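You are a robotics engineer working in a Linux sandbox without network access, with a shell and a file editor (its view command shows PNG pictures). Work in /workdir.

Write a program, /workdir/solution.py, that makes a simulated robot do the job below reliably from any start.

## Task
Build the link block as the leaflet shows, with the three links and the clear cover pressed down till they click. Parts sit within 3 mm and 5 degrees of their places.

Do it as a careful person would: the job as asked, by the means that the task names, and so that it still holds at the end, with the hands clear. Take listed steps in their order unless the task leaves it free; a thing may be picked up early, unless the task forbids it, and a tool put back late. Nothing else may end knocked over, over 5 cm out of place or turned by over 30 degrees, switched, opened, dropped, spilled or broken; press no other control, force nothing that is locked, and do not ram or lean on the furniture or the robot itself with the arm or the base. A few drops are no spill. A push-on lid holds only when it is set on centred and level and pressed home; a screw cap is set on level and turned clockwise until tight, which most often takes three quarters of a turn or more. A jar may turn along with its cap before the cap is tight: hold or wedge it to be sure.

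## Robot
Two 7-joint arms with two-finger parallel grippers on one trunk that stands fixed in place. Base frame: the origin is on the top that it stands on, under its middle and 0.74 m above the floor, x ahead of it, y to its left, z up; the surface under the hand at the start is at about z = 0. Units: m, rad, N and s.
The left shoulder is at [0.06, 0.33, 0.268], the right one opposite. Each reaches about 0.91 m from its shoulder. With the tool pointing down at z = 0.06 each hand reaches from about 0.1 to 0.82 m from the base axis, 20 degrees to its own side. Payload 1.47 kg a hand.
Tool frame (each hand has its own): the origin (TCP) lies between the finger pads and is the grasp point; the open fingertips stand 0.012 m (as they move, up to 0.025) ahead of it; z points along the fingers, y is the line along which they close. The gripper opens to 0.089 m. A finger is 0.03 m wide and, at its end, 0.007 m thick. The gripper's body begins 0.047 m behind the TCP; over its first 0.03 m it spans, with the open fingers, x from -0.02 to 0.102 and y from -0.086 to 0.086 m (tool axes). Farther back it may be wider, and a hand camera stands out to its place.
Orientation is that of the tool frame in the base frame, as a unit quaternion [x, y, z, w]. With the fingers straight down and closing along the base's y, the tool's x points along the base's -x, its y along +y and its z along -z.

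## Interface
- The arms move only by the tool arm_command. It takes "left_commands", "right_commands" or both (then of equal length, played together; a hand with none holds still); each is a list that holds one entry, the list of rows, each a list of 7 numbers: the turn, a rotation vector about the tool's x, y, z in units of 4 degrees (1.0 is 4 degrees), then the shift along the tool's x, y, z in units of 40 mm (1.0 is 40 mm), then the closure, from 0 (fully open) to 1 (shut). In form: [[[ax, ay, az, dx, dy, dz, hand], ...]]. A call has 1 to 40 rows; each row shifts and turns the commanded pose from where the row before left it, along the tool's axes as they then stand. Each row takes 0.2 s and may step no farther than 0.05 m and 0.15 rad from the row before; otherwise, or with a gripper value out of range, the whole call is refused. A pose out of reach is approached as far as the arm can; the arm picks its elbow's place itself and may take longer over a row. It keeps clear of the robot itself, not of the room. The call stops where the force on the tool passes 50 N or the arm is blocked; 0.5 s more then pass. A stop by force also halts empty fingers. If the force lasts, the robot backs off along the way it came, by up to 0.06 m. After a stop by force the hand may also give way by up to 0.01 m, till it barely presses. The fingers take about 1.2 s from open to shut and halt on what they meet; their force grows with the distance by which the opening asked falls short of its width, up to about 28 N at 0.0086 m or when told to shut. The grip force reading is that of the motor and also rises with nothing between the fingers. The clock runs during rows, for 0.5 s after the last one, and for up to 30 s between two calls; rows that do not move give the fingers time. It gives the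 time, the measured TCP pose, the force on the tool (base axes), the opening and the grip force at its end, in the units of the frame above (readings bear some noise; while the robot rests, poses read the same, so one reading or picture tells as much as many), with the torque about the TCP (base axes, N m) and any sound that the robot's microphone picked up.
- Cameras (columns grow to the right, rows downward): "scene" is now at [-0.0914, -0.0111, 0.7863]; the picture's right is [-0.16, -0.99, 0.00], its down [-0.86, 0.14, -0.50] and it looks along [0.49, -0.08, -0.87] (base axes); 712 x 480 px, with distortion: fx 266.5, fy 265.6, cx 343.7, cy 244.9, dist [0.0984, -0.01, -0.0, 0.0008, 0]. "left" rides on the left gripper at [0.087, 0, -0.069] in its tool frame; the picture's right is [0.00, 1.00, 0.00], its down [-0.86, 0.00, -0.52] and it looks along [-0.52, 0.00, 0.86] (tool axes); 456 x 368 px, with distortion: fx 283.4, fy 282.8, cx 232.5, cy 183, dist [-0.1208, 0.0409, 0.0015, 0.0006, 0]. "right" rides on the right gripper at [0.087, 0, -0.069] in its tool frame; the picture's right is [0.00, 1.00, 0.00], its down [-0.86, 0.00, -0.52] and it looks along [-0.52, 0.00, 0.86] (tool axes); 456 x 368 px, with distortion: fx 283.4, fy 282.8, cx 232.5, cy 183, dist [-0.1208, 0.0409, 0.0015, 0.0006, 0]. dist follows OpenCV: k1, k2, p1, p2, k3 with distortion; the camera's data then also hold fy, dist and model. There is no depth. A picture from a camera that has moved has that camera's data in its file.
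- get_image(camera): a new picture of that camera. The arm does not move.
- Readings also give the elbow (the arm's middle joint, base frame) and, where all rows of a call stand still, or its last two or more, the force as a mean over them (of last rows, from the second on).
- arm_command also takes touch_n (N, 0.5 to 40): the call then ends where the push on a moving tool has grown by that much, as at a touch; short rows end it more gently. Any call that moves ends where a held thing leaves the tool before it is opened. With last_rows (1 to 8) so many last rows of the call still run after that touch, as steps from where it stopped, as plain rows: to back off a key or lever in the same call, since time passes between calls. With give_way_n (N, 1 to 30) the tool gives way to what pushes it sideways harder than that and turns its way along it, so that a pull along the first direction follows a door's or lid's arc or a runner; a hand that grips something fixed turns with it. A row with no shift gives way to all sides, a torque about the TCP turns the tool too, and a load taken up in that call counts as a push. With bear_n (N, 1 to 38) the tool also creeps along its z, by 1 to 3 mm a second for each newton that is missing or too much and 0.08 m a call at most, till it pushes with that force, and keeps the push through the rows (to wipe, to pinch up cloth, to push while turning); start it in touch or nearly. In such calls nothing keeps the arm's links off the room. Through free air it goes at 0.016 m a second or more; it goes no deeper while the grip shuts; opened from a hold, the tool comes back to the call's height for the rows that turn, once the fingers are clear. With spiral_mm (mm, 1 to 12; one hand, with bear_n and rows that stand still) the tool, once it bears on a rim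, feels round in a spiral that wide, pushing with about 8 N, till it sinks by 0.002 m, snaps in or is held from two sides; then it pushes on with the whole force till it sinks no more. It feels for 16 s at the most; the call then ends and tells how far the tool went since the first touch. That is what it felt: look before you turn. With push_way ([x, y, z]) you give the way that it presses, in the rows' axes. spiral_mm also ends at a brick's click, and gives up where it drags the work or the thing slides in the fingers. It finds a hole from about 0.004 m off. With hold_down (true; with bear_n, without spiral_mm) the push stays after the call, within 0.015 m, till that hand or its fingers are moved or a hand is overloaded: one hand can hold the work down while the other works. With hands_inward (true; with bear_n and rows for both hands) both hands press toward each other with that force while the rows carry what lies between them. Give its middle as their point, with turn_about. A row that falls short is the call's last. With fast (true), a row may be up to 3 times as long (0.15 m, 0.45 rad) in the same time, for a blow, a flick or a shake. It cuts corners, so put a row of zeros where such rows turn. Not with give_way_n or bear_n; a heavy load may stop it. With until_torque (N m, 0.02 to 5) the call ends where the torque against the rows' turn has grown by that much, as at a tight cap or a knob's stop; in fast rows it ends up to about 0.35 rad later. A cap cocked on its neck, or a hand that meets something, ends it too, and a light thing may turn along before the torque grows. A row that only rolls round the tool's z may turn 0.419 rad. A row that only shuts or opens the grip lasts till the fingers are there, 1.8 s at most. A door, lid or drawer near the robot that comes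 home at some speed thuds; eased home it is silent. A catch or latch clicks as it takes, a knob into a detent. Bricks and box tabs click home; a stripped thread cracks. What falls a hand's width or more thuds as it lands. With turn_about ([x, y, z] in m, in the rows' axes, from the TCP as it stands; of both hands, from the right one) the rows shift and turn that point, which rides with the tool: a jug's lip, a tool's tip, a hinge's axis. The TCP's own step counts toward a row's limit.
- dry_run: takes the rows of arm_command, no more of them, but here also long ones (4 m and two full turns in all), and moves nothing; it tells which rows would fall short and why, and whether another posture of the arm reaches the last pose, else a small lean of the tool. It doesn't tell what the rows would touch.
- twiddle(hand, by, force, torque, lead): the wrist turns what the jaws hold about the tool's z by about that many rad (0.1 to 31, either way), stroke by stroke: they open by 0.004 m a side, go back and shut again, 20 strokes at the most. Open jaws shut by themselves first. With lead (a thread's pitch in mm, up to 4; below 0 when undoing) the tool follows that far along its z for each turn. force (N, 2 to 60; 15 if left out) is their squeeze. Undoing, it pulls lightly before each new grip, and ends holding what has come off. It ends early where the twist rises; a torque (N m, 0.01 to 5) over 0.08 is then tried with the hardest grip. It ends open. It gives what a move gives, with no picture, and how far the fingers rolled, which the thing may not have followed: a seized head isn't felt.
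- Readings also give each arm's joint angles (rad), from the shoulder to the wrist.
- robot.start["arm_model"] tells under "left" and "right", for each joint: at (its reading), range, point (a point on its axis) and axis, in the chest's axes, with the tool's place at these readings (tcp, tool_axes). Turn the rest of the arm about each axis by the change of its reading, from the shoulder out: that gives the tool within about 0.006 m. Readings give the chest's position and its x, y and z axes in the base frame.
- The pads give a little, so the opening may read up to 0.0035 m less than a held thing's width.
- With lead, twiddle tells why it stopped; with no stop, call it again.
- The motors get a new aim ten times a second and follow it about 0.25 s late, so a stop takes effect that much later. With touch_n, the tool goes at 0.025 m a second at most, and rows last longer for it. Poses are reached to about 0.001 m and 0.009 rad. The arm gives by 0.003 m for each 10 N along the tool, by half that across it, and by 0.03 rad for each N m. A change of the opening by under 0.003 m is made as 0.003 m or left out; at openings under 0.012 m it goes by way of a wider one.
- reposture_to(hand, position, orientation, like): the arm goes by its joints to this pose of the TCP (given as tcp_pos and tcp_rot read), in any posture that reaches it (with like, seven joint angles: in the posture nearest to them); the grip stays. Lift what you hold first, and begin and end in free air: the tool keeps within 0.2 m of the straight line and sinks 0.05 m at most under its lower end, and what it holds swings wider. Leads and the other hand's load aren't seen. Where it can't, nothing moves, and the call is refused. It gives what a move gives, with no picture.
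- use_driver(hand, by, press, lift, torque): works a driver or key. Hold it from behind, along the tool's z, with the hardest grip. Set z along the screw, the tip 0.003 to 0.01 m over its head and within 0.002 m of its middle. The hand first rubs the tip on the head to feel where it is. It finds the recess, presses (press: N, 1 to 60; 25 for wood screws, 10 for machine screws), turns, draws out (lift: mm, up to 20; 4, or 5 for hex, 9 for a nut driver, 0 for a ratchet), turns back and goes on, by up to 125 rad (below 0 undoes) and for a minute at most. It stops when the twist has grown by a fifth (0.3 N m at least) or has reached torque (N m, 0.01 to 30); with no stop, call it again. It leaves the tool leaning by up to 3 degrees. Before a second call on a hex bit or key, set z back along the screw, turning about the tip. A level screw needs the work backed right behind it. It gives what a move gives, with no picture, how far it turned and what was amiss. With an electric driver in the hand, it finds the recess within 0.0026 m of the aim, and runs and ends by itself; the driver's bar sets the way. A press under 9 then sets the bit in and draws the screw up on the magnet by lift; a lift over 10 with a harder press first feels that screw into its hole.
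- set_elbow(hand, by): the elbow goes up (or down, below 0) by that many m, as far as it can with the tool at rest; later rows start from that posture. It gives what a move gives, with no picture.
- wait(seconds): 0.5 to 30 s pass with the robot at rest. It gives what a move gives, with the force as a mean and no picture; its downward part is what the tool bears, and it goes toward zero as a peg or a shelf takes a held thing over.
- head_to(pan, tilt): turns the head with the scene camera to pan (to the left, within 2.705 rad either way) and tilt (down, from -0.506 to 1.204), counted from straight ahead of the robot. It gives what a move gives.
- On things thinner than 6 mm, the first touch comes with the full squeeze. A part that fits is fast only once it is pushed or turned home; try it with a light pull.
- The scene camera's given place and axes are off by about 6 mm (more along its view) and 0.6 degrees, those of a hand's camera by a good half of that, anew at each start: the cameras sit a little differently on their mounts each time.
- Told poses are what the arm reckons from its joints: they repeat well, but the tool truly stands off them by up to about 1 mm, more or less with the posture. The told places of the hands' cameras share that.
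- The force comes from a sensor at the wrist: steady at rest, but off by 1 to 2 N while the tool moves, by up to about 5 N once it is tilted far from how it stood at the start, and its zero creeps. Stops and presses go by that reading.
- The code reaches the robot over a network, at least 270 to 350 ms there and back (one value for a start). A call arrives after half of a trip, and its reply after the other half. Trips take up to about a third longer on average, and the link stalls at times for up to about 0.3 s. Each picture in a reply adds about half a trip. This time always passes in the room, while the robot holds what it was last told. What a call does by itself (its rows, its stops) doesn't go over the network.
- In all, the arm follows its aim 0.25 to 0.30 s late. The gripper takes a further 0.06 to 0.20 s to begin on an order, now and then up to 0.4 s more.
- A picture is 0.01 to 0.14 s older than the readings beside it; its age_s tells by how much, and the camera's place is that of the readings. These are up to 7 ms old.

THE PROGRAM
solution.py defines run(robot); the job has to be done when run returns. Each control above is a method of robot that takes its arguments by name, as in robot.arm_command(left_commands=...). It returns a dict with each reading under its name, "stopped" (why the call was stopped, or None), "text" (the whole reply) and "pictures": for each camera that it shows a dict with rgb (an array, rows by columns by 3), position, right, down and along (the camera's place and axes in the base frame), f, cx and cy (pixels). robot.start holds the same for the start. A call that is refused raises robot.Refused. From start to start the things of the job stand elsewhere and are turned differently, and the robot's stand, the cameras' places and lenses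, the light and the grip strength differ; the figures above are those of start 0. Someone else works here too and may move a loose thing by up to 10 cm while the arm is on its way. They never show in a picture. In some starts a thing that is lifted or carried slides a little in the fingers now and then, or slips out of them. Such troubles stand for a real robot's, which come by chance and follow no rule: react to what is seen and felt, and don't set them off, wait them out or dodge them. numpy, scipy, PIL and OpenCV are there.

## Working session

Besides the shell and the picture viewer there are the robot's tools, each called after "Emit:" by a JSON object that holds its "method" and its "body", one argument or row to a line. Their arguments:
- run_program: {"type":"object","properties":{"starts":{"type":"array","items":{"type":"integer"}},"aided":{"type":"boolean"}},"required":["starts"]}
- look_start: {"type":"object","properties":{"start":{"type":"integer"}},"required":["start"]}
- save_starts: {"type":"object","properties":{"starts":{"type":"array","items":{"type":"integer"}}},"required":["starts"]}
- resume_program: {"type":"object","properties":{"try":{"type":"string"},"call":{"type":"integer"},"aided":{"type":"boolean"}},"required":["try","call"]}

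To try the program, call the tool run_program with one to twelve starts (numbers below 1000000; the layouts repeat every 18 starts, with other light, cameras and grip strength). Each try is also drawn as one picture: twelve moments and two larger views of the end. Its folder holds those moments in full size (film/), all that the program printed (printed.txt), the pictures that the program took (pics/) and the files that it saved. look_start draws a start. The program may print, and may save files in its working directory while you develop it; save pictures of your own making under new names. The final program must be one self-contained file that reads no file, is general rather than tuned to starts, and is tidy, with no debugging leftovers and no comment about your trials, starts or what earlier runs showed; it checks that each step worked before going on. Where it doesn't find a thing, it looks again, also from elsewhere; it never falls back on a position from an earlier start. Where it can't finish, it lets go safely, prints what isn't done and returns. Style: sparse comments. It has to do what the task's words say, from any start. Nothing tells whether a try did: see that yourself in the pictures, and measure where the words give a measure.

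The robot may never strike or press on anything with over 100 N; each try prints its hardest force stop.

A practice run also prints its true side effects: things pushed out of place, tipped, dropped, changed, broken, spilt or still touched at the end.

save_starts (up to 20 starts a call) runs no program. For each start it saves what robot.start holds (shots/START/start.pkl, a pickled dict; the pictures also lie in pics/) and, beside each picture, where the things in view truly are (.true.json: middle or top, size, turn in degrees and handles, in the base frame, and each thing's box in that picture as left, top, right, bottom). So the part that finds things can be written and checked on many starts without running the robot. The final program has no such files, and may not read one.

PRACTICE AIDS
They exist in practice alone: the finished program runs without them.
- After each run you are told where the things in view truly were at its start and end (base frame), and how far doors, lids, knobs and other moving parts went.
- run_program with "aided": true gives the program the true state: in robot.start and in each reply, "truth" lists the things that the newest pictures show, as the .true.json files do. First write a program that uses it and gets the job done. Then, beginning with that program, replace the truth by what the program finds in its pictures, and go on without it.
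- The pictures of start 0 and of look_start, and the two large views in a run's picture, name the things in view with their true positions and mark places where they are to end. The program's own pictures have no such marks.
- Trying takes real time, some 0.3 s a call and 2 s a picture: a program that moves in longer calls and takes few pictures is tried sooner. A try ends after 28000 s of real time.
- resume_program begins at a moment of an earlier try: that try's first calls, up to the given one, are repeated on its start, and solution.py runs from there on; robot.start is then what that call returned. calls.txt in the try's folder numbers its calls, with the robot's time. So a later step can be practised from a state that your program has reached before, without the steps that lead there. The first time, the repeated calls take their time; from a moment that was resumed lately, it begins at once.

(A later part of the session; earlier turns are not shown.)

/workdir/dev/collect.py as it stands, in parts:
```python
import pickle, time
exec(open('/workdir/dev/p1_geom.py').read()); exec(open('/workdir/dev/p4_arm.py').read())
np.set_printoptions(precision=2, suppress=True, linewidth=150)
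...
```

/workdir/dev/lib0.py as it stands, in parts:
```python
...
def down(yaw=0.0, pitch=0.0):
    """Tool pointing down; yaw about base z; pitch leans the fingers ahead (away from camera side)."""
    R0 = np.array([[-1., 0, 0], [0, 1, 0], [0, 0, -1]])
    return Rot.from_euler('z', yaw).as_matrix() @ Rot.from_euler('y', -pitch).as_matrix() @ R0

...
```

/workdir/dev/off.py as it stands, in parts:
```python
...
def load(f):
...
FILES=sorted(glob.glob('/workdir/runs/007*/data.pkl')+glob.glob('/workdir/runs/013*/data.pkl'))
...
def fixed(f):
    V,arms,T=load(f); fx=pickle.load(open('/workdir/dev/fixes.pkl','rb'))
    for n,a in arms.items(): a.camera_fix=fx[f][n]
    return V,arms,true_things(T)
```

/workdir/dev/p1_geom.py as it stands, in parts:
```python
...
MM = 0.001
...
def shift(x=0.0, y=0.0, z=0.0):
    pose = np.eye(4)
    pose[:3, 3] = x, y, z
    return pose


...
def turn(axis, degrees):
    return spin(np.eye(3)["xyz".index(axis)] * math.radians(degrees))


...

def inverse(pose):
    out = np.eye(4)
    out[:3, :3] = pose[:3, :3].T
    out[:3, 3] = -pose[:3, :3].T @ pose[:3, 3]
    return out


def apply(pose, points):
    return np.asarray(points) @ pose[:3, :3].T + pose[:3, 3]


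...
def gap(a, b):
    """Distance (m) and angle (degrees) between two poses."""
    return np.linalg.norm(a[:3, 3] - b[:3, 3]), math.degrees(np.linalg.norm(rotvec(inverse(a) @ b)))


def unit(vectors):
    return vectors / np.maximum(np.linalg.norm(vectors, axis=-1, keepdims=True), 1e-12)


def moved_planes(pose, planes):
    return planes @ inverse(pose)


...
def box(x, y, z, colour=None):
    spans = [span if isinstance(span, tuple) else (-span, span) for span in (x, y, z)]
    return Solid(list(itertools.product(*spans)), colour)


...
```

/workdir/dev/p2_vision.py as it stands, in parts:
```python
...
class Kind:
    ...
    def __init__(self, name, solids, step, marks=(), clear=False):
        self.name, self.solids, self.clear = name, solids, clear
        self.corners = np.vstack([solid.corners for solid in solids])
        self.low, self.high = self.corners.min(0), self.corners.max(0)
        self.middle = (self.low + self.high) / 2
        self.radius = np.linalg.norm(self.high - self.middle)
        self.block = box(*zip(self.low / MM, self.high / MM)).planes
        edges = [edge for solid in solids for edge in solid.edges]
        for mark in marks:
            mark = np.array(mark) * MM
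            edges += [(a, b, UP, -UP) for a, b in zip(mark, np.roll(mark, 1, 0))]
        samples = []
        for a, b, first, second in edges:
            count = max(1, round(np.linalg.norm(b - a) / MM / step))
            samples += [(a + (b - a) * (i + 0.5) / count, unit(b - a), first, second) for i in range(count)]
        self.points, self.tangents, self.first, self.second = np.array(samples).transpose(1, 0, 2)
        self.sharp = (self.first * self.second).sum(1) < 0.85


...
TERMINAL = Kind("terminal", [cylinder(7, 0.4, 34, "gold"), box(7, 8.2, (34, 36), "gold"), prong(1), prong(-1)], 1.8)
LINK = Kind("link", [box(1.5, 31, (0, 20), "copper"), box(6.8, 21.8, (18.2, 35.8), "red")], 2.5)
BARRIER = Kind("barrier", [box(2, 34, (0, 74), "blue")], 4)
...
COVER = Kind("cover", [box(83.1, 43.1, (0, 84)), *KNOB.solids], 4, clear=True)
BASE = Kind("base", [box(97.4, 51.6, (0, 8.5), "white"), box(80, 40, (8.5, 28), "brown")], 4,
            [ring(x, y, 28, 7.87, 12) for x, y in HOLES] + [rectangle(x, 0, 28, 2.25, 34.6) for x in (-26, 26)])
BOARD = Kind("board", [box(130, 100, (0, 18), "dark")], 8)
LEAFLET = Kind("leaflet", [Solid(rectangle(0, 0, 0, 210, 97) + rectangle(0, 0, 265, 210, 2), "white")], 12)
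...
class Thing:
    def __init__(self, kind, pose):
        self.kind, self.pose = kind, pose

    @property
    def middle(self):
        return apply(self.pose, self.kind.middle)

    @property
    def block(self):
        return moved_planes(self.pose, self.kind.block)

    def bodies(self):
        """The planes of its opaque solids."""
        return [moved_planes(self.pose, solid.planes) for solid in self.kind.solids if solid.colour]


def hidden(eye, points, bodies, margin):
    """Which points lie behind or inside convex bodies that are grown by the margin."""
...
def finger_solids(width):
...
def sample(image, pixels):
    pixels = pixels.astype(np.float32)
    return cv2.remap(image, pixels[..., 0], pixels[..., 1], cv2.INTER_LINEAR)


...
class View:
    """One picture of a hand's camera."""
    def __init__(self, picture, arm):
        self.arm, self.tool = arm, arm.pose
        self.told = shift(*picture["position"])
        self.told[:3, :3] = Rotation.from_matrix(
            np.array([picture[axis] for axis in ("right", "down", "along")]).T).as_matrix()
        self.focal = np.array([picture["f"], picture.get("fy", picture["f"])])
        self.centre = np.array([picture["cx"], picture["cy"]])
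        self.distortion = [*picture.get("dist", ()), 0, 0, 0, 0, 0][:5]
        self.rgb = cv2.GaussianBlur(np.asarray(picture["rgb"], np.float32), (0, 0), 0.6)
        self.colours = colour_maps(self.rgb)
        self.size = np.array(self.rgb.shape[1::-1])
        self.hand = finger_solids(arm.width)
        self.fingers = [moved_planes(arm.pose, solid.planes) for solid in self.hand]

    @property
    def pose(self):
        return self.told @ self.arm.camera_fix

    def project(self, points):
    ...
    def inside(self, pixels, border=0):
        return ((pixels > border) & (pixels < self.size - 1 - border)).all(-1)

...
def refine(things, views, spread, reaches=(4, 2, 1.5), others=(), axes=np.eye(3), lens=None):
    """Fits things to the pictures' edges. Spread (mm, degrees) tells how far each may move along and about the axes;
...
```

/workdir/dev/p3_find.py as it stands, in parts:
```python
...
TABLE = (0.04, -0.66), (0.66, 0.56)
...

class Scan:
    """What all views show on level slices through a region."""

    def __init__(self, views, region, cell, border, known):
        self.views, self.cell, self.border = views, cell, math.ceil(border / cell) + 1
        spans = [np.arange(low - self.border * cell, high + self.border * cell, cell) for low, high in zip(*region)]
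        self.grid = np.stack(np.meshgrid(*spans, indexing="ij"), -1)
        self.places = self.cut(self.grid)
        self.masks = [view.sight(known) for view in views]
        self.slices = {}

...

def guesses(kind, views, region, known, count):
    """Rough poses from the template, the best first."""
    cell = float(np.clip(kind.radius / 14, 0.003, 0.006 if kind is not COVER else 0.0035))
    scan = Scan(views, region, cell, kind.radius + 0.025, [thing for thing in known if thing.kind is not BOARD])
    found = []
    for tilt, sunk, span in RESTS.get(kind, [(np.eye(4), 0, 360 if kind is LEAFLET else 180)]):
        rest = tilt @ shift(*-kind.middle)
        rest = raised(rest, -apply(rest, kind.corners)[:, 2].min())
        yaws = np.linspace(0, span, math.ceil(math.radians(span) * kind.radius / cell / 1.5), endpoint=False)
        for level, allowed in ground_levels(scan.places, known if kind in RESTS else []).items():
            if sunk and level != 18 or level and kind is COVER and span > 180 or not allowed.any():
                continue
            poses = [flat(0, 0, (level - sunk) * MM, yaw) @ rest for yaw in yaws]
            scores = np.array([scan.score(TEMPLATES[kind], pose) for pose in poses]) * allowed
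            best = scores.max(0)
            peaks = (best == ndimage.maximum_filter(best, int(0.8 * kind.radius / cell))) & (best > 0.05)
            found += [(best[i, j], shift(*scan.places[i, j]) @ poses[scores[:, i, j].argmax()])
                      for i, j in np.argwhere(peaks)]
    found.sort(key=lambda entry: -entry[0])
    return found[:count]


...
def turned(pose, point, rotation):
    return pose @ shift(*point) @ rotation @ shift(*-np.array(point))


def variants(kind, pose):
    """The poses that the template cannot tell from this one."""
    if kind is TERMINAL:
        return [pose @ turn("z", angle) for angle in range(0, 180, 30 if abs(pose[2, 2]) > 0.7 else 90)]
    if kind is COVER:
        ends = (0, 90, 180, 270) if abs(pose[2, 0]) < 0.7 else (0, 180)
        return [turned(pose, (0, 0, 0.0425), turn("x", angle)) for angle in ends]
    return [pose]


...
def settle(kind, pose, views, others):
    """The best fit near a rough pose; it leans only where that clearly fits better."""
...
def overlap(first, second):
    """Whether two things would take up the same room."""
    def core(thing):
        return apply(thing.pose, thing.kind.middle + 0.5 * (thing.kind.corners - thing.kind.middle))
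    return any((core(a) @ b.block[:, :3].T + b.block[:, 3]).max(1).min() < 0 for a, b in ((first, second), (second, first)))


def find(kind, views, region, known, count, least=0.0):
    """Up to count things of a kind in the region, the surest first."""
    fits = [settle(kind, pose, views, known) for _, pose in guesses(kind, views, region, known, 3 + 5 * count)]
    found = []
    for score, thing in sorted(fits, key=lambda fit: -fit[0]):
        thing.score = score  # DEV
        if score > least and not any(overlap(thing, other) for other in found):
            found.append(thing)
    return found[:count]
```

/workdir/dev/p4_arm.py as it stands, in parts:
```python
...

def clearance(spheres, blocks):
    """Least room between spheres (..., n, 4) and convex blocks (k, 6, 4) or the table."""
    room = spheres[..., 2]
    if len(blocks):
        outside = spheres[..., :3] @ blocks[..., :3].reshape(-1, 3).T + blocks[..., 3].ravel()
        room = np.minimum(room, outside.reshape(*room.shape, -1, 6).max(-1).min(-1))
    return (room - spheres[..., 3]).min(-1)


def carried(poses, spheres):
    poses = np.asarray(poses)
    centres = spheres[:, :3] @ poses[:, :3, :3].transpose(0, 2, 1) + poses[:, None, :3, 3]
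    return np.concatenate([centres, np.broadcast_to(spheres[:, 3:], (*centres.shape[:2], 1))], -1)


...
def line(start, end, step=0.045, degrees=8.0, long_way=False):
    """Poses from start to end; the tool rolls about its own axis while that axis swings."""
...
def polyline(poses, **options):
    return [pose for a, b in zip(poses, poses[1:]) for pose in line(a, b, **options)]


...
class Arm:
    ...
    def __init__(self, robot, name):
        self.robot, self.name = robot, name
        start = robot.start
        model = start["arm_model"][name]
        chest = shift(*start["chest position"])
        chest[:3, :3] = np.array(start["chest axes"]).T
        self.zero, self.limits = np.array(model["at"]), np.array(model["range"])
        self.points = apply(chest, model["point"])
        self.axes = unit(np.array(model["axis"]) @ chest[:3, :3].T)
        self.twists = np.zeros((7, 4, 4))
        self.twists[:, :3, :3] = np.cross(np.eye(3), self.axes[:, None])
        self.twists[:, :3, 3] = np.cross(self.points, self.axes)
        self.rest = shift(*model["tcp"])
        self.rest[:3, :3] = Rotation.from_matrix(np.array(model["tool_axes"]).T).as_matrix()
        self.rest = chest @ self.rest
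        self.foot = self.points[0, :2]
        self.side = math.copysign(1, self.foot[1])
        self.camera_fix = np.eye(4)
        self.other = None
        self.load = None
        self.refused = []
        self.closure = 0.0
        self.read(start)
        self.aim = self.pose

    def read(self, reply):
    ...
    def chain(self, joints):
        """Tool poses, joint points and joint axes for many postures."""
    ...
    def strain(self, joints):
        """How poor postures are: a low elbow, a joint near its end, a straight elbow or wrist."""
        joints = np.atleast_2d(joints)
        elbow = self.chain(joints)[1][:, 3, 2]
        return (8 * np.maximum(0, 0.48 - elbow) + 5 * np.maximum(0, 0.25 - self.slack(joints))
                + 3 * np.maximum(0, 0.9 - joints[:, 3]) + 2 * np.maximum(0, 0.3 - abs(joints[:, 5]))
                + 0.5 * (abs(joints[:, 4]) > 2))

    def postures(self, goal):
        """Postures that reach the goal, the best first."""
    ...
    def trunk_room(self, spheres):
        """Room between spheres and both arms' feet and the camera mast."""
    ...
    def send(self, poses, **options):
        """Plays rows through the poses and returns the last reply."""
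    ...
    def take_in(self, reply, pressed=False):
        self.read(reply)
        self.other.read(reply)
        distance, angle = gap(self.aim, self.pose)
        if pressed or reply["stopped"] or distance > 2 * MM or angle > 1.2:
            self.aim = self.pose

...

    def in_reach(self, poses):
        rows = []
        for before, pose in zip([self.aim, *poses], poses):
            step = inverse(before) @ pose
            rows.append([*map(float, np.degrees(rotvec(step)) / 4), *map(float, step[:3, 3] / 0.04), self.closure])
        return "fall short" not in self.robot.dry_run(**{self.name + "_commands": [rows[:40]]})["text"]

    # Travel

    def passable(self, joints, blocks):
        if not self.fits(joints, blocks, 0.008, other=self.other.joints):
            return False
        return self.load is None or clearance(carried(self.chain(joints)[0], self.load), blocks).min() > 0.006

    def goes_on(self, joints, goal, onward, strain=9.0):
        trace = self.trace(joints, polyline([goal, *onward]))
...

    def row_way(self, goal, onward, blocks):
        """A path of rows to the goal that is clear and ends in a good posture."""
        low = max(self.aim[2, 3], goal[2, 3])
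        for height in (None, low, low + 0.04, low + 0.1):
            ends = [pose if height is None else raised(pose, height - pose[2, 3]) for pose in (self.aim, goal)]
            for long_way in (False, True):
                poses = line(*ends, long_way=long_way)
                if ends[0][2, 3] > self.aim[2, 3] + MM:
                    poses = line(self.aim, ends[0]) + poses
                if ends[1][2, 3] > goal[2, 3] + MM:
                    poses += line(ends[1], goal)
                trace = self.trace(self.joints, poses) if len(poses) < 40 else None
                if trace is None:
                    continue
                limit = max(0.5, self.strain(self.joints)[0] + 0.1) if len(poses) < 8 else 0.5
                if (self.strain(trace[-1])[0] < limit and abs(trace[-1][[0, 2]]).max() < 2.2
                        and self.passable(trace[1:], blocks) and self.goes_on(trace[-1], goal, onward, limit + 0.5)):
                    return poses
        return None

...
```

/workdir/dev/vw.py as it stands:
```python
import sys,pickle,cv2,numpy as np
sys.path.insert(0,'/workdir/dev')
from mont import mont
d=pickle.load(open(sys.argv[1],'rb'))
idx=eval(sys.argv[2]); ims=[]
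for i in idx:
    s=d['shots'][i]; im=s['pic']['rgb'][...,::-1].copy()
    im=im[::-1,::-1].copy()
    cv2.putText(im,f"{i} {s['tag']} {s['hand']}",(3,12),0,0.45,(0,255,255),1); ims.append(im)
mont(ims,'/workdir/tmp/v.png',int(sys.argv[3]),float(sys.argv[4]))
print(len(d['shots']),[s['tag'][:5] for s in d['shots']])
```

View /workdir/start0/pics/000_scene.png

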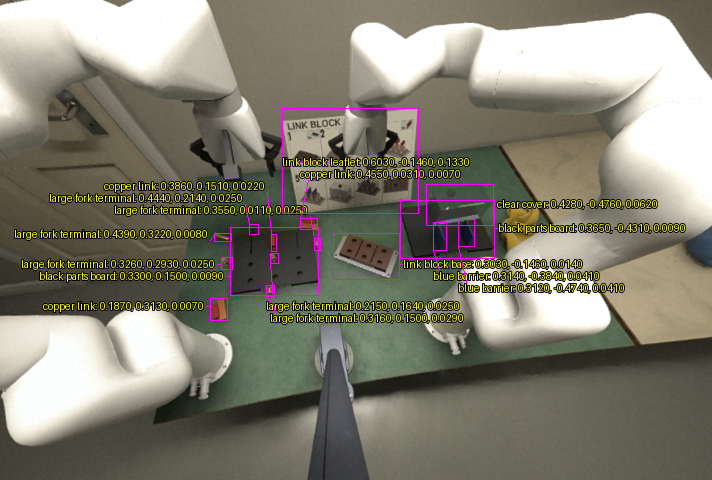

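```bash
cd /workdir; python dev/vw.py runs/012_start12/data.pkl "range(0,12)" 4 0.8; cat dev/mont.py; cat runs/012_start12/log.txt | cut -c1-260 | tail -30
```

```text
26 ['pre', 'gripp', 'held', 'above', 'in', 'left', 'pre', 'gripp', 'held', 'above', 'in', 'left', 'pre', 'gripp', 'held', 'above', 'above', 'in', 'left', 'pre', 'gripp', 'held', 'above', 'above', 'in', 'left']
import sys, cv2, numpy as np
def mont(files, out, cols=3, scale=1.0, rot=False):
    ims=[]
    for f in files:
        im=cv2.imread(f) if isinstance(f,str) else f
        if rot: im=im[::-1,::-1].copy()
        im=cv2.resize(im,None,fx=scale,fy=scale,interpolation=cv2.INTER_CUBIC)
        if isinstance(f,str): cv2.putText(im,f.split('/')[-1],(3,12),0,0.45,(0,255,255),1)
        ims.append(im)
    h=max(i.shape[0] for i in ims); w=max(i.shape[1] for i in ims)
    rows=(len(ims)+cols-1)//cols
    o=np.zeros((rows*h,cols*w,3),np.uint8)
    for k,i in enumerate(ims): o[k//cols*h:k//cols*h+i.shape[0],k%cols*w:k%cols*w+i.shape[1]]=i
    cv2.imwrite(out,o)
if __name__=='__main__':
    mont(sys.argv[5:],sys.argv[1],int(sys.argv[2]),float(sys.argv[3]),sys.argv[4]=='r')
71 get_image {'camera': 'right'}  
72 arm_command {'right_commands': '9 rows sum [0.0, 0.0, 0.0, 0.0, 0.0, 0.65] c=1.00', 'touch_n': 5} t=240.6 [334.4 -90.6 100.2] q[0.93, -0.14, -0.22, 2.6, -0.05, 0.68, -1.76] w=4.0 F[0.3 0.8 0.8] stopped in row 9 (right hand): the force on the tool changed by
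73 get_image {'camera': 'right'}  
74 arm_command {'right_commands': '1 rows sum [0.0, 0.0, 0.0, 0.0, 0.0, 0.0] c=0.86'} t=242.4 [334.4 -90.6 100.2] q[0.93, -0.14, -0.22, 2.6, -0.05, 0.68, -1.76] w=11.2 F[0.2 0.2 0.4] 
75 arm_command {'right_commands': '2 rows sum [0.0, 0.0, 0.0, -0.0, 0.0, -1.5] c=0.86'} t=243.8 [334.5 -91.1 160.2] q[0.92, -0.27, -0.2, 2.52, -0.07, 0.88, -1.74] w=12.0 F[ 0.5  0.1 -0.1] 
76 get_image {'camera': 'right'}  
77 arm_command {'right_commands': '1 rows sum [0.0, 0.0, 0.0, 0.0, 0.0, 0.0] c=0.44'} t=246.1 [334.7 -91.  160.1] q[0.92, -0.27, -0.2, 2.52, -0.07, 0.88, -1.74] w=50.0 F[0.3 0.1 0.2] 
78 arm_command {'right_commands': '7 rows sum [0.03, 0.03, -7.28, -3.41, -6.51, -0.87] c=0.44'} t=249.3 [ 356.1 -386.8  195.3] q[0.61, -0.73, -0.71, 2.62, -0.5, 1.18, -2.77] w=50.0 F[0.1 0.7 0.4] 
79 get_image {'camera': 'right'}  
80 arm_command {'right_commands': '2 rows sum [0.0, 0.0, 0.0, 0.0, 0.0, 1.5] c=0.44'} t=251.2 [ 355.8 -386.5  135.9] q[0.62, -0.63, -0.81, 2.72, -0.55, 0.97, -2.77] w=50.0 F[0.2 0.1 0.1] 
81 arm_command {'right_commands': '1 rows sum [0.0, 0.0, 0.0, 0.0, 0.0, 0.0] c=1.00'} t=252.9 [ 356.5 -386.8  135.9] q[0.62, -0.63, -0.81, 2.72, -0.56, 0.96, -2.77] w=27.2 F[-0.4  0.1  0.5] 
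82 get_image {'camera': 'right'}  
83 arm_command {'right_commands': '3 rows sum [0.0, 0.0, 0.0, -0.0, 0.0, -2.5] c=1.00'} t=255.0 [ 356.3 -386.2  235.8] q[0.61, -0.76, -0.65, 2.52, -0.45, 1.3, -2.78] w=27.2 F[ 0.2  0.  -1.9] 
84 get_image {'camera': 'right'}  
85 arm_command {'right_commands': '7 rows sum [0.0, -0.0, 7.25, 3.09, 6.15, -0.01] c=1.00'} t=258.7 [ 320.4 -112.   235.6] q[0.8, -0.45, -0.09, 2.44, -0.04, 1.15, -1.78] w=27.2 F[ 0.3  0.4 -2. ] 
86 get_image {'camera': 'right'}  
87 arm_command {'right_commands': '2 rows sum [0.0, 0.0, 0.0, 0.0, -0.0, 2.0] c=1.00'} t=260.7 [ 320.4 -112.4  155.3] q[0.8, -0.34, -0.1, 2.6, -0.05, 0.88, -1.78] w=27.2 F[ 0.3  0.3 -2.3] 
88 get_image {'camera': 'right'}  
89 arm_command {'right_commands': '12 rows sum [0.0, 0.0, 0.0, 0.0, 0.0, 0.85] c=1.00', 'touch_n': 4} t=264.7 [ 320.8 -112.4  127.4] q[0.8, -0.28, -0.1, 2.64, -0.04, 0.79, -1.78] w=27.2 F[ 0.4 -0.2 -1.8] stopped in row 12 (right hand): the force on the tool ch
90 arm_command {'right_commands': '5 rows sum [0.0, 0.0, 0.0, 0.0, 0.0, 0.0] c=1.00', 'bear_n': 6} t=266.7 [ 320.9 -112.3  127.2] q[0.8, -0.28, -0.1, 2.64, -0.04, 0.78, -1.79] w=27.2 F[-0.1 -2.4  3.9] 
91 arm_command {'right_commands': '5 rows sum [0.0, 0.0, 0.0, 0.0, 0.0, 0.0] c=1.00', 'bear_n': 10} t=268.6 [ 321.  -112.2  127.2] q[0.8, -0.28, -0.1, 2.64, -0.04, 0.79, -1.79] w=27.2 F[-0.7 -3.2  6.2] 
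92 arm_command {'right_commands': '5 rows sum [0.0, 0.0, 0.0, 0.0, 0.0, 0.0] c=1.00', 'bear_n': 15} t=270.6 [ 321.2 -112.   127.1] q[0.8, -0.28, -0.1, 2.64, -0.04, 0.79, -1.79] w=27.2 F[-2.7 -5.4 12.7] 
93 arm_command {'right_commands': '5 rows sum [0.0, 0.0, 0.0, 0.0, 0.0, 0.0] c=1.00', 'bear_n': 20} t=272.5 [ 321.1 -112.4  126. ] q[0.8, -0.28, -0.1, 2.64, -0.04, 0.78, -1.79] w=27.2 F[-5.2 -9.2 17.4] heard: snap
94 arm_command {'right_commands': '5 rows sum [0.0, 0.0, 0.0, 0.0, 0.0, 0.0] c=1.00', 'bear_n': 26} t=274.5 [ 321.1 -112.4  126. ] q[0.8, -0.28, -0.1, 2.64, -0.04, 0.78, -1.79] w=27.2 F[-7.1 -9.1 22.4] 
95 arm_command {'right_commands': '5 rows sum [0.0, 0.0, 0.0, 0.0, 0.0, 0.0] c=1.00', 'bear_n': 32} t=276.4 [ 321.2 -112.4  126. ] q[0.8, -0.28, -0.1, 2.64, -0.04, 0.78, -1.79] w=27.2 F[ -9.9 -11.6  29.8] 
96 get_image {'camera': 'right'}  
97 arm_command {'right_commands': '1 rows sum [0.0, 0.0, 0.0, 0.0, 0.0, 0.0] c=0.44'} t=279.9 [ 321.1 -111.7  125.9] q[0.8, -0.28, -0.1, 2.65, -0.04, 0.78, -1.8] w=50.5 F[ 0.2 -0.1  0.1] 
98 arm_command {'right_commands': '2 rows sum [0.0, 0.0, 0.0, -0.0, -0.02, -2.0] c=0.44'} t=281.2 [ 320.1 -111.6  191.6] q[0.79, -0.4, -0.09, 2.54, -0.04, 1.0, -1.79] w=50.5 F[ 0.2  0.1 -0.2] 
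99 arm_command {'right_commands': '1 rows sum [0.11, -0.04, 0.03, -0.03, -0.0, -0.36] c=0.44'} t=282.4 [ 321.1 -112.1  206.1] q[0.79, -0.41, -0.09, 2.5, -0.04, 1.06, -1.78] w=50.5 F[0.1 0.3 0.1] 
100 get_image {'camera': 'right'}  
```

```bash
cd /workdir; python dev/vw.py runs/012_start12/data.pkl "[0,1,2,3,4,5,12,13,14,15,16,17,19,20,21,22,23,24]" 6 0.7 >/dev/null
```

```text
(no output)
```

View /workdir/tmp/v.png

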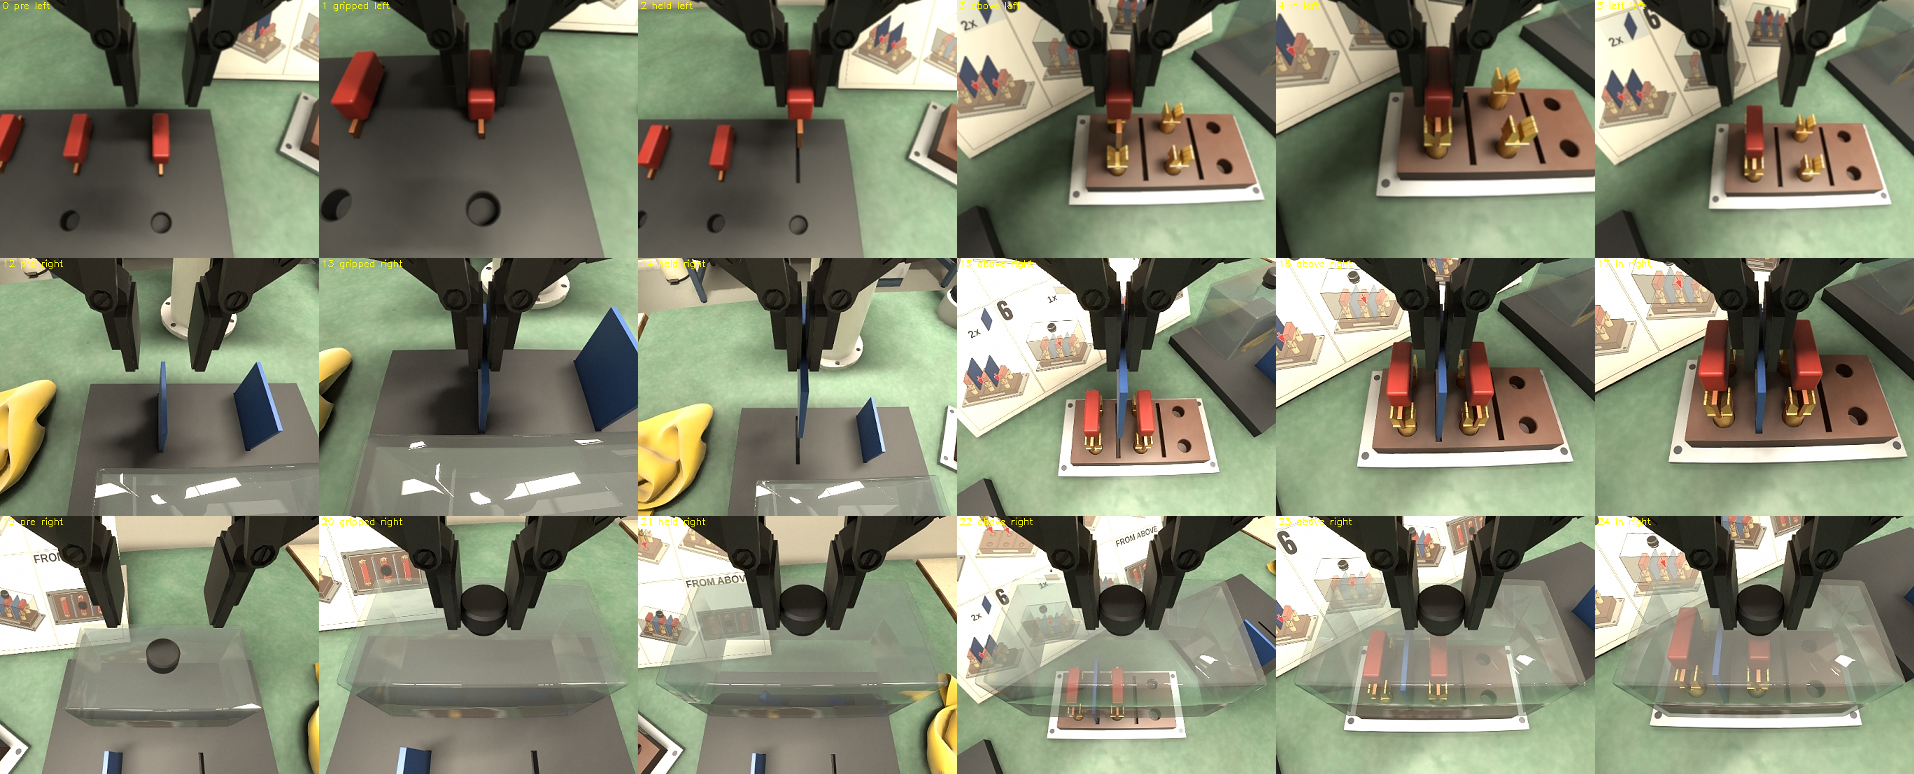

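```bash
cd /workdir; python - <<'E'
import re
s=open('dev/p3_find.py').read()
old='''    if kind is TERMINAL:
        return [pose @ turn("z", angle) for angle in range(0, 180, 30 if abs(pose[2, 2]) > 0.7 else 90)]
'''
new='''    if kind is TERMINAL and abs(pose[2, 2]) > 0.7:
        return [pose @ turn("z", angle) for angle in range(0, 180, 30)]
    if kind is TERMINAL:
        return [turned(pose, kind.middle, turn("x", flip) @ turn("z", angle)) for flip in (0, 180) for angle in (0, 90)]
'''
assert old in s
open('dev/p3_find.py','w').write(s.replace(old,new))
E
cat > dev/t_a.py <<'E'
exec(open('/workdir/dev/off.py').read())
def label_score(base,views,side):
    out=[]
    for v in views:
        eye=apply(inverse(base.pose),v.pose[:3,3])
        if unit(eye-(0,side*0.04,0.017))[1]*side<0.25: continue
        pts=apply(base.pose,np.array([(x,side*40,17) for x in (-70,-62,-54,54,62,70,-36,-28,-20,-12,-4,4,12,20,28,36)])*MM)
        px=v.project(pts)
        ok=v.inside(px,2)&~hidden(v.pose[:3,3],pts,v.fingers,MM)
        if ok[:6].sum()<3 or ok[6:].sum()<5: continue
        g=np.log(sample(v.rgb,px[None])[0][:,1]+8)
        out.append(np.median(g[6:][ok[6:]])-np.median(g[:6][ok[:6]]))
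    return out
for f in FILES:
    V,arms,th=fixed(f)
    b=[t for t in th if t.kind is BASE][0]
    vs=[v for v in V if v.tag=='base']
    refine([b],vs,(3,3,0,0,0,2))
    print(f[-16:-9],np.round(label_score(b,vs,-1),2).tolist(),np.round(label_score(b,vs,1),2).tolist())
V,arms,th=fixed(FILES[0])
vs=[v for v in V if v.tag=='survey']
known=[Thing(PILLAR,shift(*a.foot)) for a in arms.values()]+[t for t in th if t.kind in (BASE,BOARD,LEAFLET)]
for t in find(TERMINAL,vs,TABLE,known,7): print('%.2f'%t.score,t.middle*1000,t.pose[:3,2],t.pose[:3,0])
print([t.t for t in th if t.kind is TERMINAL and t.tilt>10])
E
python dev/t_a.py
```

```text
start18 [0.6299999952316284, 0.6499999761581421] [-0.019999999552965164, -0.14000000059604645]
start21 [0.6899999976158142, 0.6200000047683716] [-0.14000000059604645, -0.15000000596046448]
start19 [0.6899999976158142, 0.7400000095367432] [-0.15000000596046448, -0.38999998569488525]
start20 [0.3799999952316284, 0.5400000214576721] [-0.11999999731779099, -0.2199999988079071]
start22 [0.8500000238418579, 0.75] [-0.09000000357627869, -0.12999999523162842]
start24 [0.7599999904632568, 0.5899999737739563] [-0.49000000953674316, -0.17000000178813934]
start25 [0.8399999737739563, 0.7400000095367432] [-0.36000001430511475, -0.15000000596046448]
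start27 [0.6100000143051147, 0.6600000262260437] [-0.09000000357627869, -0.10999999940395355]
start28 [0.7799999713897705, 0.6399999856948853] [-0.1599999964237213, -0.17000000178813934]
start29 [0.7200000286102295, 0.5799999833106995] [-0.4699999988079071, -0.28999999165534973]
start33 [0.4099999964237213, 0.7599999904632568] [-0.11999999731779099, -0.10999999940395355]
start34 [0.3799999952316284, 0.4399999976158142] [-0.09000000357627869, -0.3499999940395355]
1.54 [316.  151.7  28.8] [0. 0. 1.] [-0.4  0.9  0. ]
1.52 [355.2  12.6  24.8] [0. 0. 1.] [1.  0.2 0. ]
1.51 [215.2 165.3  24.8] [0. 0. 1.] [ 1. -0.  0.]
1.51 [325.8 294.6  24.8] [0. 0. 1.] [-0.7  0.7  0. ]
1.46 [444.1 215.8  24.8] [0. 0. 1.] [1.  0.2 0. ]
1.23 [438.7 324.1   7. ] [ 0.4  0.9 -0. ] [-0.9  0.4 -0. ]
[{'name': 'large fork terminal', 'centre': [0.439, 0.322, 0.008], 'size': [0.015, 0.016, 0.05], 'yaw': -25.0, 'tilt': 89, 'foot_top_z': [-0.001, 0.017]}]
```

```bash
cd /workdir; grep -E "touch_n|bear_n" runs/012_start12/log.txt | head -9 | cut -c1-330; python - <<'E'
import json,glob
for s in range(18):
    o=set()
    for f in sorted(glob.glob(f'/workdir/shots/{s}/pics/*.true.json')):
        j=json.load(open(f)); j=j if isinstance(j,list) else j.get('things',j)
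        for t in j:
            if t['name'] not in('large fork terminal','copper link','clear cover','blue barrier','link block base','link block leaflet','black parts board'): o.add(json.dumps({k:v for k,v in t.items() if k!='box'})[:170])
    print(s,o)
E
df -h /workdir | tail -1
```

```text
21 arm_command {'left_commands': '7 rows sum [0.0, 0.0, 0.0, 0.0, 0.0, 0.48] c=1.00', 'touch_n': 3} t=151.6 [350.8 -69.1  93.6] q[1.24, 0.79, -0.52, 1.39, -2.72, -1.07, 0.02] w=14.0 F[ 0.1 -0.3  0.3] stopped in row 7 (left hand): the force on the tool changed by as much as was asked; the commanded pose now lies on the row's line
22 arm_command {'left_commands': '5 rows sum [0.0, 0.0, 0.0, 0.0, 0.0, 0.0] c=1.00', 'bear_n': 6} t=153.7 [351.1 -69.4  93.5] q[1.24, 0.79, -0.52, 1.39, -2.72, -1.07, 0.02] w=14.0 F[-0.5  0.7  5.6] 
23 arm_command {'left_commands': '5 rows sum [0.0, 0.0, 0.0, 0.0, 0.0, 0.0] c=1.00', 'bear_n': 10} t=155.8 [351.1 -69.5  93.4] q[1.24, 0.79, -0.52, 1.39, -2.72, -1.07, 0.02] w=14.0 F[-0.4  0.  10.5] 
24 arm_command {'left_commands': '5 rows sum [0.0, 0.0, 0.0, 0.0, 0.0, 0.0] c=1.00', 'bear_n': 15} t=157.7 [351.3 -69.6  93.3] q[1.24, 0.79, -0.52, 1.39, -2.72, -1.07, 0.02] w=14.0 F[-1.1  1.5 14.1] 
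25 arm_command {'left_commands': '5 rows sum [0.0, 0.0, 0.0, 0.0, 0.0, 0.0] c=1.00', 'bear_n': 20} t=159.7 [351.  -69.4  92.5] q[1.24, 0.79, -0.52, 1.39, -2.72, -1.07, 0.02] w=14.0 F[-5.   5.6 20.6] heard: snap
26 arm_command {'left_commands': '5 rows sum [0.0, 0.0, 0.0, 0.0, 0.0, 0.0] c=1.00', 'bear_n': 26} t=161.6 [351.  -69.4  92.5] q[1.24, 0.79, -0.52, 1.39, -2.72, -1.07, 0.02] w=14.0 F[-5.6  6.6 24.6] 
27 arm_command {'left_commands': '5 rows sum [0.0, 0.0, 0.0, 0.0, 0.0, 0.0] c=1.00', 'bear_n': 32} t=163.5 [351.5 -69.9  89.3] q[1.24, 0.79, -0.52, 1.4, -2.72, -1.06, 0.01] w=14.0 F[-5.1  5.2 29.3] 
47 arm_command {'left_commands': '7 rows sum [0.0, 0.0, 0.0, 0.0, -0.0, 0.48] c=1.00', 'touch_n': 3} t=193.4 [ 320.3 -111.5   93. ] q[0.82, 0.33, 0.23, 2.05, -0.11, 0.78, -2.66] w=14.0 F[-0.2  0.3  0.1] stopped in row 7 (left hand): the force on the tool changed by as much as was asked; the commanded pose now lies on the row's l
48 arm_command {'left_commands': '5 rows sum [0.0, 0.0, 0.0, 0.0, 0.0, 0.0] c=1.00', 'bear_n': 6} t=195.4 [ 320.4 -111.8   92.9] q[0.82, 0.33, 0.23, 2.04, -0.11, 0.78, -2.65] w=14.0 F[-1.6  2.8  5.9] 
0 set()
1 set()
2 set()
3 set()
4 set()
5 set()
6 set()
7 set()
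8 set()
9 set()
10 set()
11 set()
12 set()
13 set()
14 set()
15 set()
16 set()
17 set()
/dev/vda        252G  1.9G   80G   3% /
```

```bash
cd /workdir; python - <<'E'
s=open('dev/p2_vision.py').read()
s=s.replace('''        self.block = box(*zip(self.low / MM, self.high / MM)).planes
''','''        plain = len(solids) == 1 and len(solids[0].planes) == 6
        self.block = (solids[0] if plain else box(*zip(self.low / MM, self.high / MM))).planes
        spans = [np.linspace(a, b, math.ceil((b - a) / 0.022) + 1) for a, b in zip(self.low, self.high)]
        self.filling = np.array([(*point, 0.002) for point in itertools.product(*spans)])
''')
s=s.replace('''        self.fingers = [moved_planes(arm.pose, solid.planes) for solid in self.hand]
''','''        self.fingers = [moved_planes(arm.pose, solid.planes) for solid in self.hand]
        if gap(arm.pose, arm.other.pose)[0] < 0.25:
            self.fingers += [moved_planes(arm.other.pose, solid.planes) for solid in finger_solids(arm.other.width)]
''')
s=s.replace('''    def bodies(self):
''','''    @property
    def corners(self):
        return apply(self.pose, self.kind.corners)

    def bodies(self):
''')
open('dev/p2_vision.py','w').write(s)

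s=open('dev/p3_find.py').read()
s=s.replace('''def find(kind, views, region, known, count, least=0.0):
    """Up to count things of a kind in the region, the surest first."""
    fits = [settle(kind, pose, views, known) for _, pose in guesses(kind, views, region, known, 3 + 5 * count)]
    found = []
    for score, thing in sorted(fits, key=lambda fit: -fit[0]):
        thing.score = score  # DEV
        if score > least and not any(overlap(thing, other) for other in found):
            found.append(thing)
    return found[:count]
''','''def find(kind, views, known, count, hints=()):
    """Up to count parts of a kind, the surest first; hints are further poses to try."""
    poses = [pose for _, pose in guesses(kind, views, known, 3 + 5 * count)]
    fits = [settle(kind, pose, views, known) for pose in [*poses, *hints]]
    found = []
    for score, thing in sorted(fits, key=lambda fit: -fit[0]):
        thing.score = score  # DEV
        if score > SURE[kind] and not any(overlap(thing, other) for other in found):
            found.append(thing)
    return found[:count]


def find_large(kind, views, known, count):
    found = []
    for score, pose in guesses(kind, views, known, 3 * count):
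        thing = Thing(kind, pose)
        thing.score = score  # DEV
        if score > SURE[kind] and not any(overlap(thing, other) for other in found):
            found.append(thing)
    return found[:count]


def label_contrast(base, views):
    """How much more the base's -y side shows the pale label than its +y side."""
    total = 0.0
    for view, side in itertools.product(views, (-1, 1)):
        eye = view.pose[:3, 3]
        if side * unit(apply(inverse(base.pose), eye) - (0, side * 0.04, 0.017))[1] < 0.25:
            continue
        spots = np.array([-70, -62, -54, 54, 62, 70, *range(-36, 37, 8)])
        points = apply(base.pose, np.array([(x, side * 40, 17) for x in spots]) * MM)
        pixels = view.project(points)
        seen = view.inside(pixels, 2) & ~hidden(eye, points, view.fingers, MM)
        label, plain = seen & (abs(spots) < 42), seen & (abs(spots) > 42)
        if label.sum() > 4 and plain.sum() > 2:
            light = np.log(sample(view.rgb, pixels[None])[0][:, 1] + 8)
            total -= side * (np.median(light[label]) - np.median(light[plain]) - 0.15)
    return total
''')
s=s.replace('''def guesses(kind, views, region, known, count):''','''def guesses(kind, views, known, count):''')
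s=s.replace('''Scan(views, region, cell, kind.radius''','''Scan(views, cell, kind.radius''')
s=s.replace('''    def __init__(self, views, region, cell, border, known):''','''    def __init__(self, views, cell, border, known):''')
s=s.replace('''zip(*region)]''','''zip(*TABLE)]''')
s=s.replace('''on level slices through a region.''','''on level slices over the table.''')
s=s.replace('''

class Scan:''','''
SURE = {TERMINAL: 0.9, LINK: 0.85, BARRIER: 1.0, COVER: 1.15, BASE: 0.35, BOARD: 0.45, LEAFLET: 0.35}


class Scan:''')
open('dev/p3_find.py','w').write(s)

s=open('dev/p4_arm.py').read()
s=s.replace('''def clearance(spheres, blocks):
    """Least room between spheres (..., n, 4) and convex blocks (k, 6, 4) or the table."""
    room = spheres[..., 2]
''','''def clearance(spheres, blocks, floor=0.0):
    """Least room between spheres (..., n, 4) and convex blocks (k, 6, 4) or the floor."""
    room = spheres[..., 2] - floor
''')
s=s.replace('''        self.load = None
''','''        self.held = None
''')
s=s.replace('''        return self.load is None or clearance(carried(self.chain(joints)[0], self.load), blocks).min() > 0.006
''','''        if not self.held:
            return True
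        load = carried(self.chain(joints)[0] @ self.held.pose, self.held.kind.filling)
        return clearance(load, blocks).min() > 0.008 and self.trunk_room(load).min() > -0.006
''')
a=s.index('    def in_reach'); b=s.index('    # Travel')
s=s[:a]+'''    def feel(self, goal, newtons):
        """Goes straight to the goal from where the tool really is; tells whether it met something."""
        self.aim = self.pose
        return bool(self.send(line(self.aim, goal, step=0.005), touch_n=newtons)["stopped"])

    def press(self, newtons, rows=5, **options):
        """Bears straight down."""
        return self.send([self.aim] * rows, bear_n=newtons, push_way=(-self.aim[2, :3]).tolist(), **options)

    def look(self):
        return View(self.robot.get_image(camera=self.name)["pictures"][self.name], self)

'''+s[b:]
s=s.replace('''        self.read(reply)
        self.other.read(reply)
''','''        self.read(reply)
        self.other.read(reply)
        self.heard += "".join(line for line in reply["text"].splitlines() if line.startswith("heard"))
''')
s=s.replace('''        self.closure = 0.0
        self.read(start)''','''        self.closure = 0.0
        self.heard = ""
        self.read(start)''')
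s=s.replace('''    def row_way(self''','''    def effort(self, poses, blocks, width):
        """The strain of following the poses in a good posture; infinite if there is none."""
        for joints in self.postures(poses[0])[:5]:
            trace = self.trace(joints, polyline(poses))
            if trace is not None and self.fits(trace, blocks, -1.0, width):
                return self.strain(trace).max()
        return math.inf

    def row_way(self''')
open('dev/p4_arm.py','w').write(s)

s=open('dev/p1_geom.py').read()
s=s.replace('''def inverse(pose):''','''def backed(pose, distance):
    return pose @ shift(z=-distance)


def inverse(pose):''')
open('dev/p1_geom.py','w').write(s)
E
python - <<'E'
import pickle
f=open('/workdir/runs/012_start12/replies.pkl','rb')
n=0
while True:
    try: name,kw,r=pickle.load(f)
    except EOFError: break
    if isinstance(r,dict) and 'snap' in r.get('text',''):
        print(r.keys()); print(r['text']); break
E
```

```text
dict_keys(['stopped', 'text', 'time_s', 'left_tcp_pos', 'left_tcp_rot', 'left_ft_force', 'left_mean force', 'left_ft_torque', 'left_gripper_width', 'left_grasp_force', 'left_joint angles', 'left_elbow', 'right_tcp_pos', 'right_tcp_rot', 'right_ft_force', 'right_mean force', 'right_ft_torque', 'right_gripper_width', 'right_grasp_force', 'right_joint angles', 'right_elbow', "left joints allow a turn about the tool's z of", 'chest position', 'chest axes', 'head pan, tilt', 'heard', 'truth', 'pictures'])
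time_s: 159.7
left_tcp_pos: [0.351, -0.0694, 0.0925]
left_tcp_rot: [0.308, 0.951, -0.001, 0.0]
left_ft_force: [-5.0, 5.6, 20.6]
left_mean force: [-4.04, 4.32, 18.86]
left_ft_torque: [0.15, 0.02, 0.01]
left_gripper_width: 0.014
left_grasp_force: 28.2
left_joint angles: [1.239, 0.792, -0.524, 1.389, -2.721, -1.072, 0.016]
left_elbow: [0.1631, 0.111, 0.4411]
right_tcp_pos: [0.2511, -0.4999, 0.3002]
right_tcp_rot: [0.001, 1.0, -0.001, 0.0]
right_ft_force: [0.1, 0.2, 0.2]
right_mean force: [0.29, 0.08, 0.16]
right_ft_torque: [-0.03, 0.01, 0.01]
right_gripper_width: 0.0887
right_grasp_force: 0.1
right_joint angles: [0.838, -1.44, -0.682, 2.374, -0.773, 2.028, -2.812]
right_elbow: [-0.106, -0.5642, 0.346]
left joints allow a turn about the tool's z of: [3.316, -3.491]
chest position: [-0.0, 0.0001, 0.268]
chest axes: [[1.0, 0.0, 0.0003], [0.0, 1.0, -0.0001], [-0.0003, 0.0001, 1.0]]
head pan, tilt: [-0.147, 1.072]
heard: snap
```

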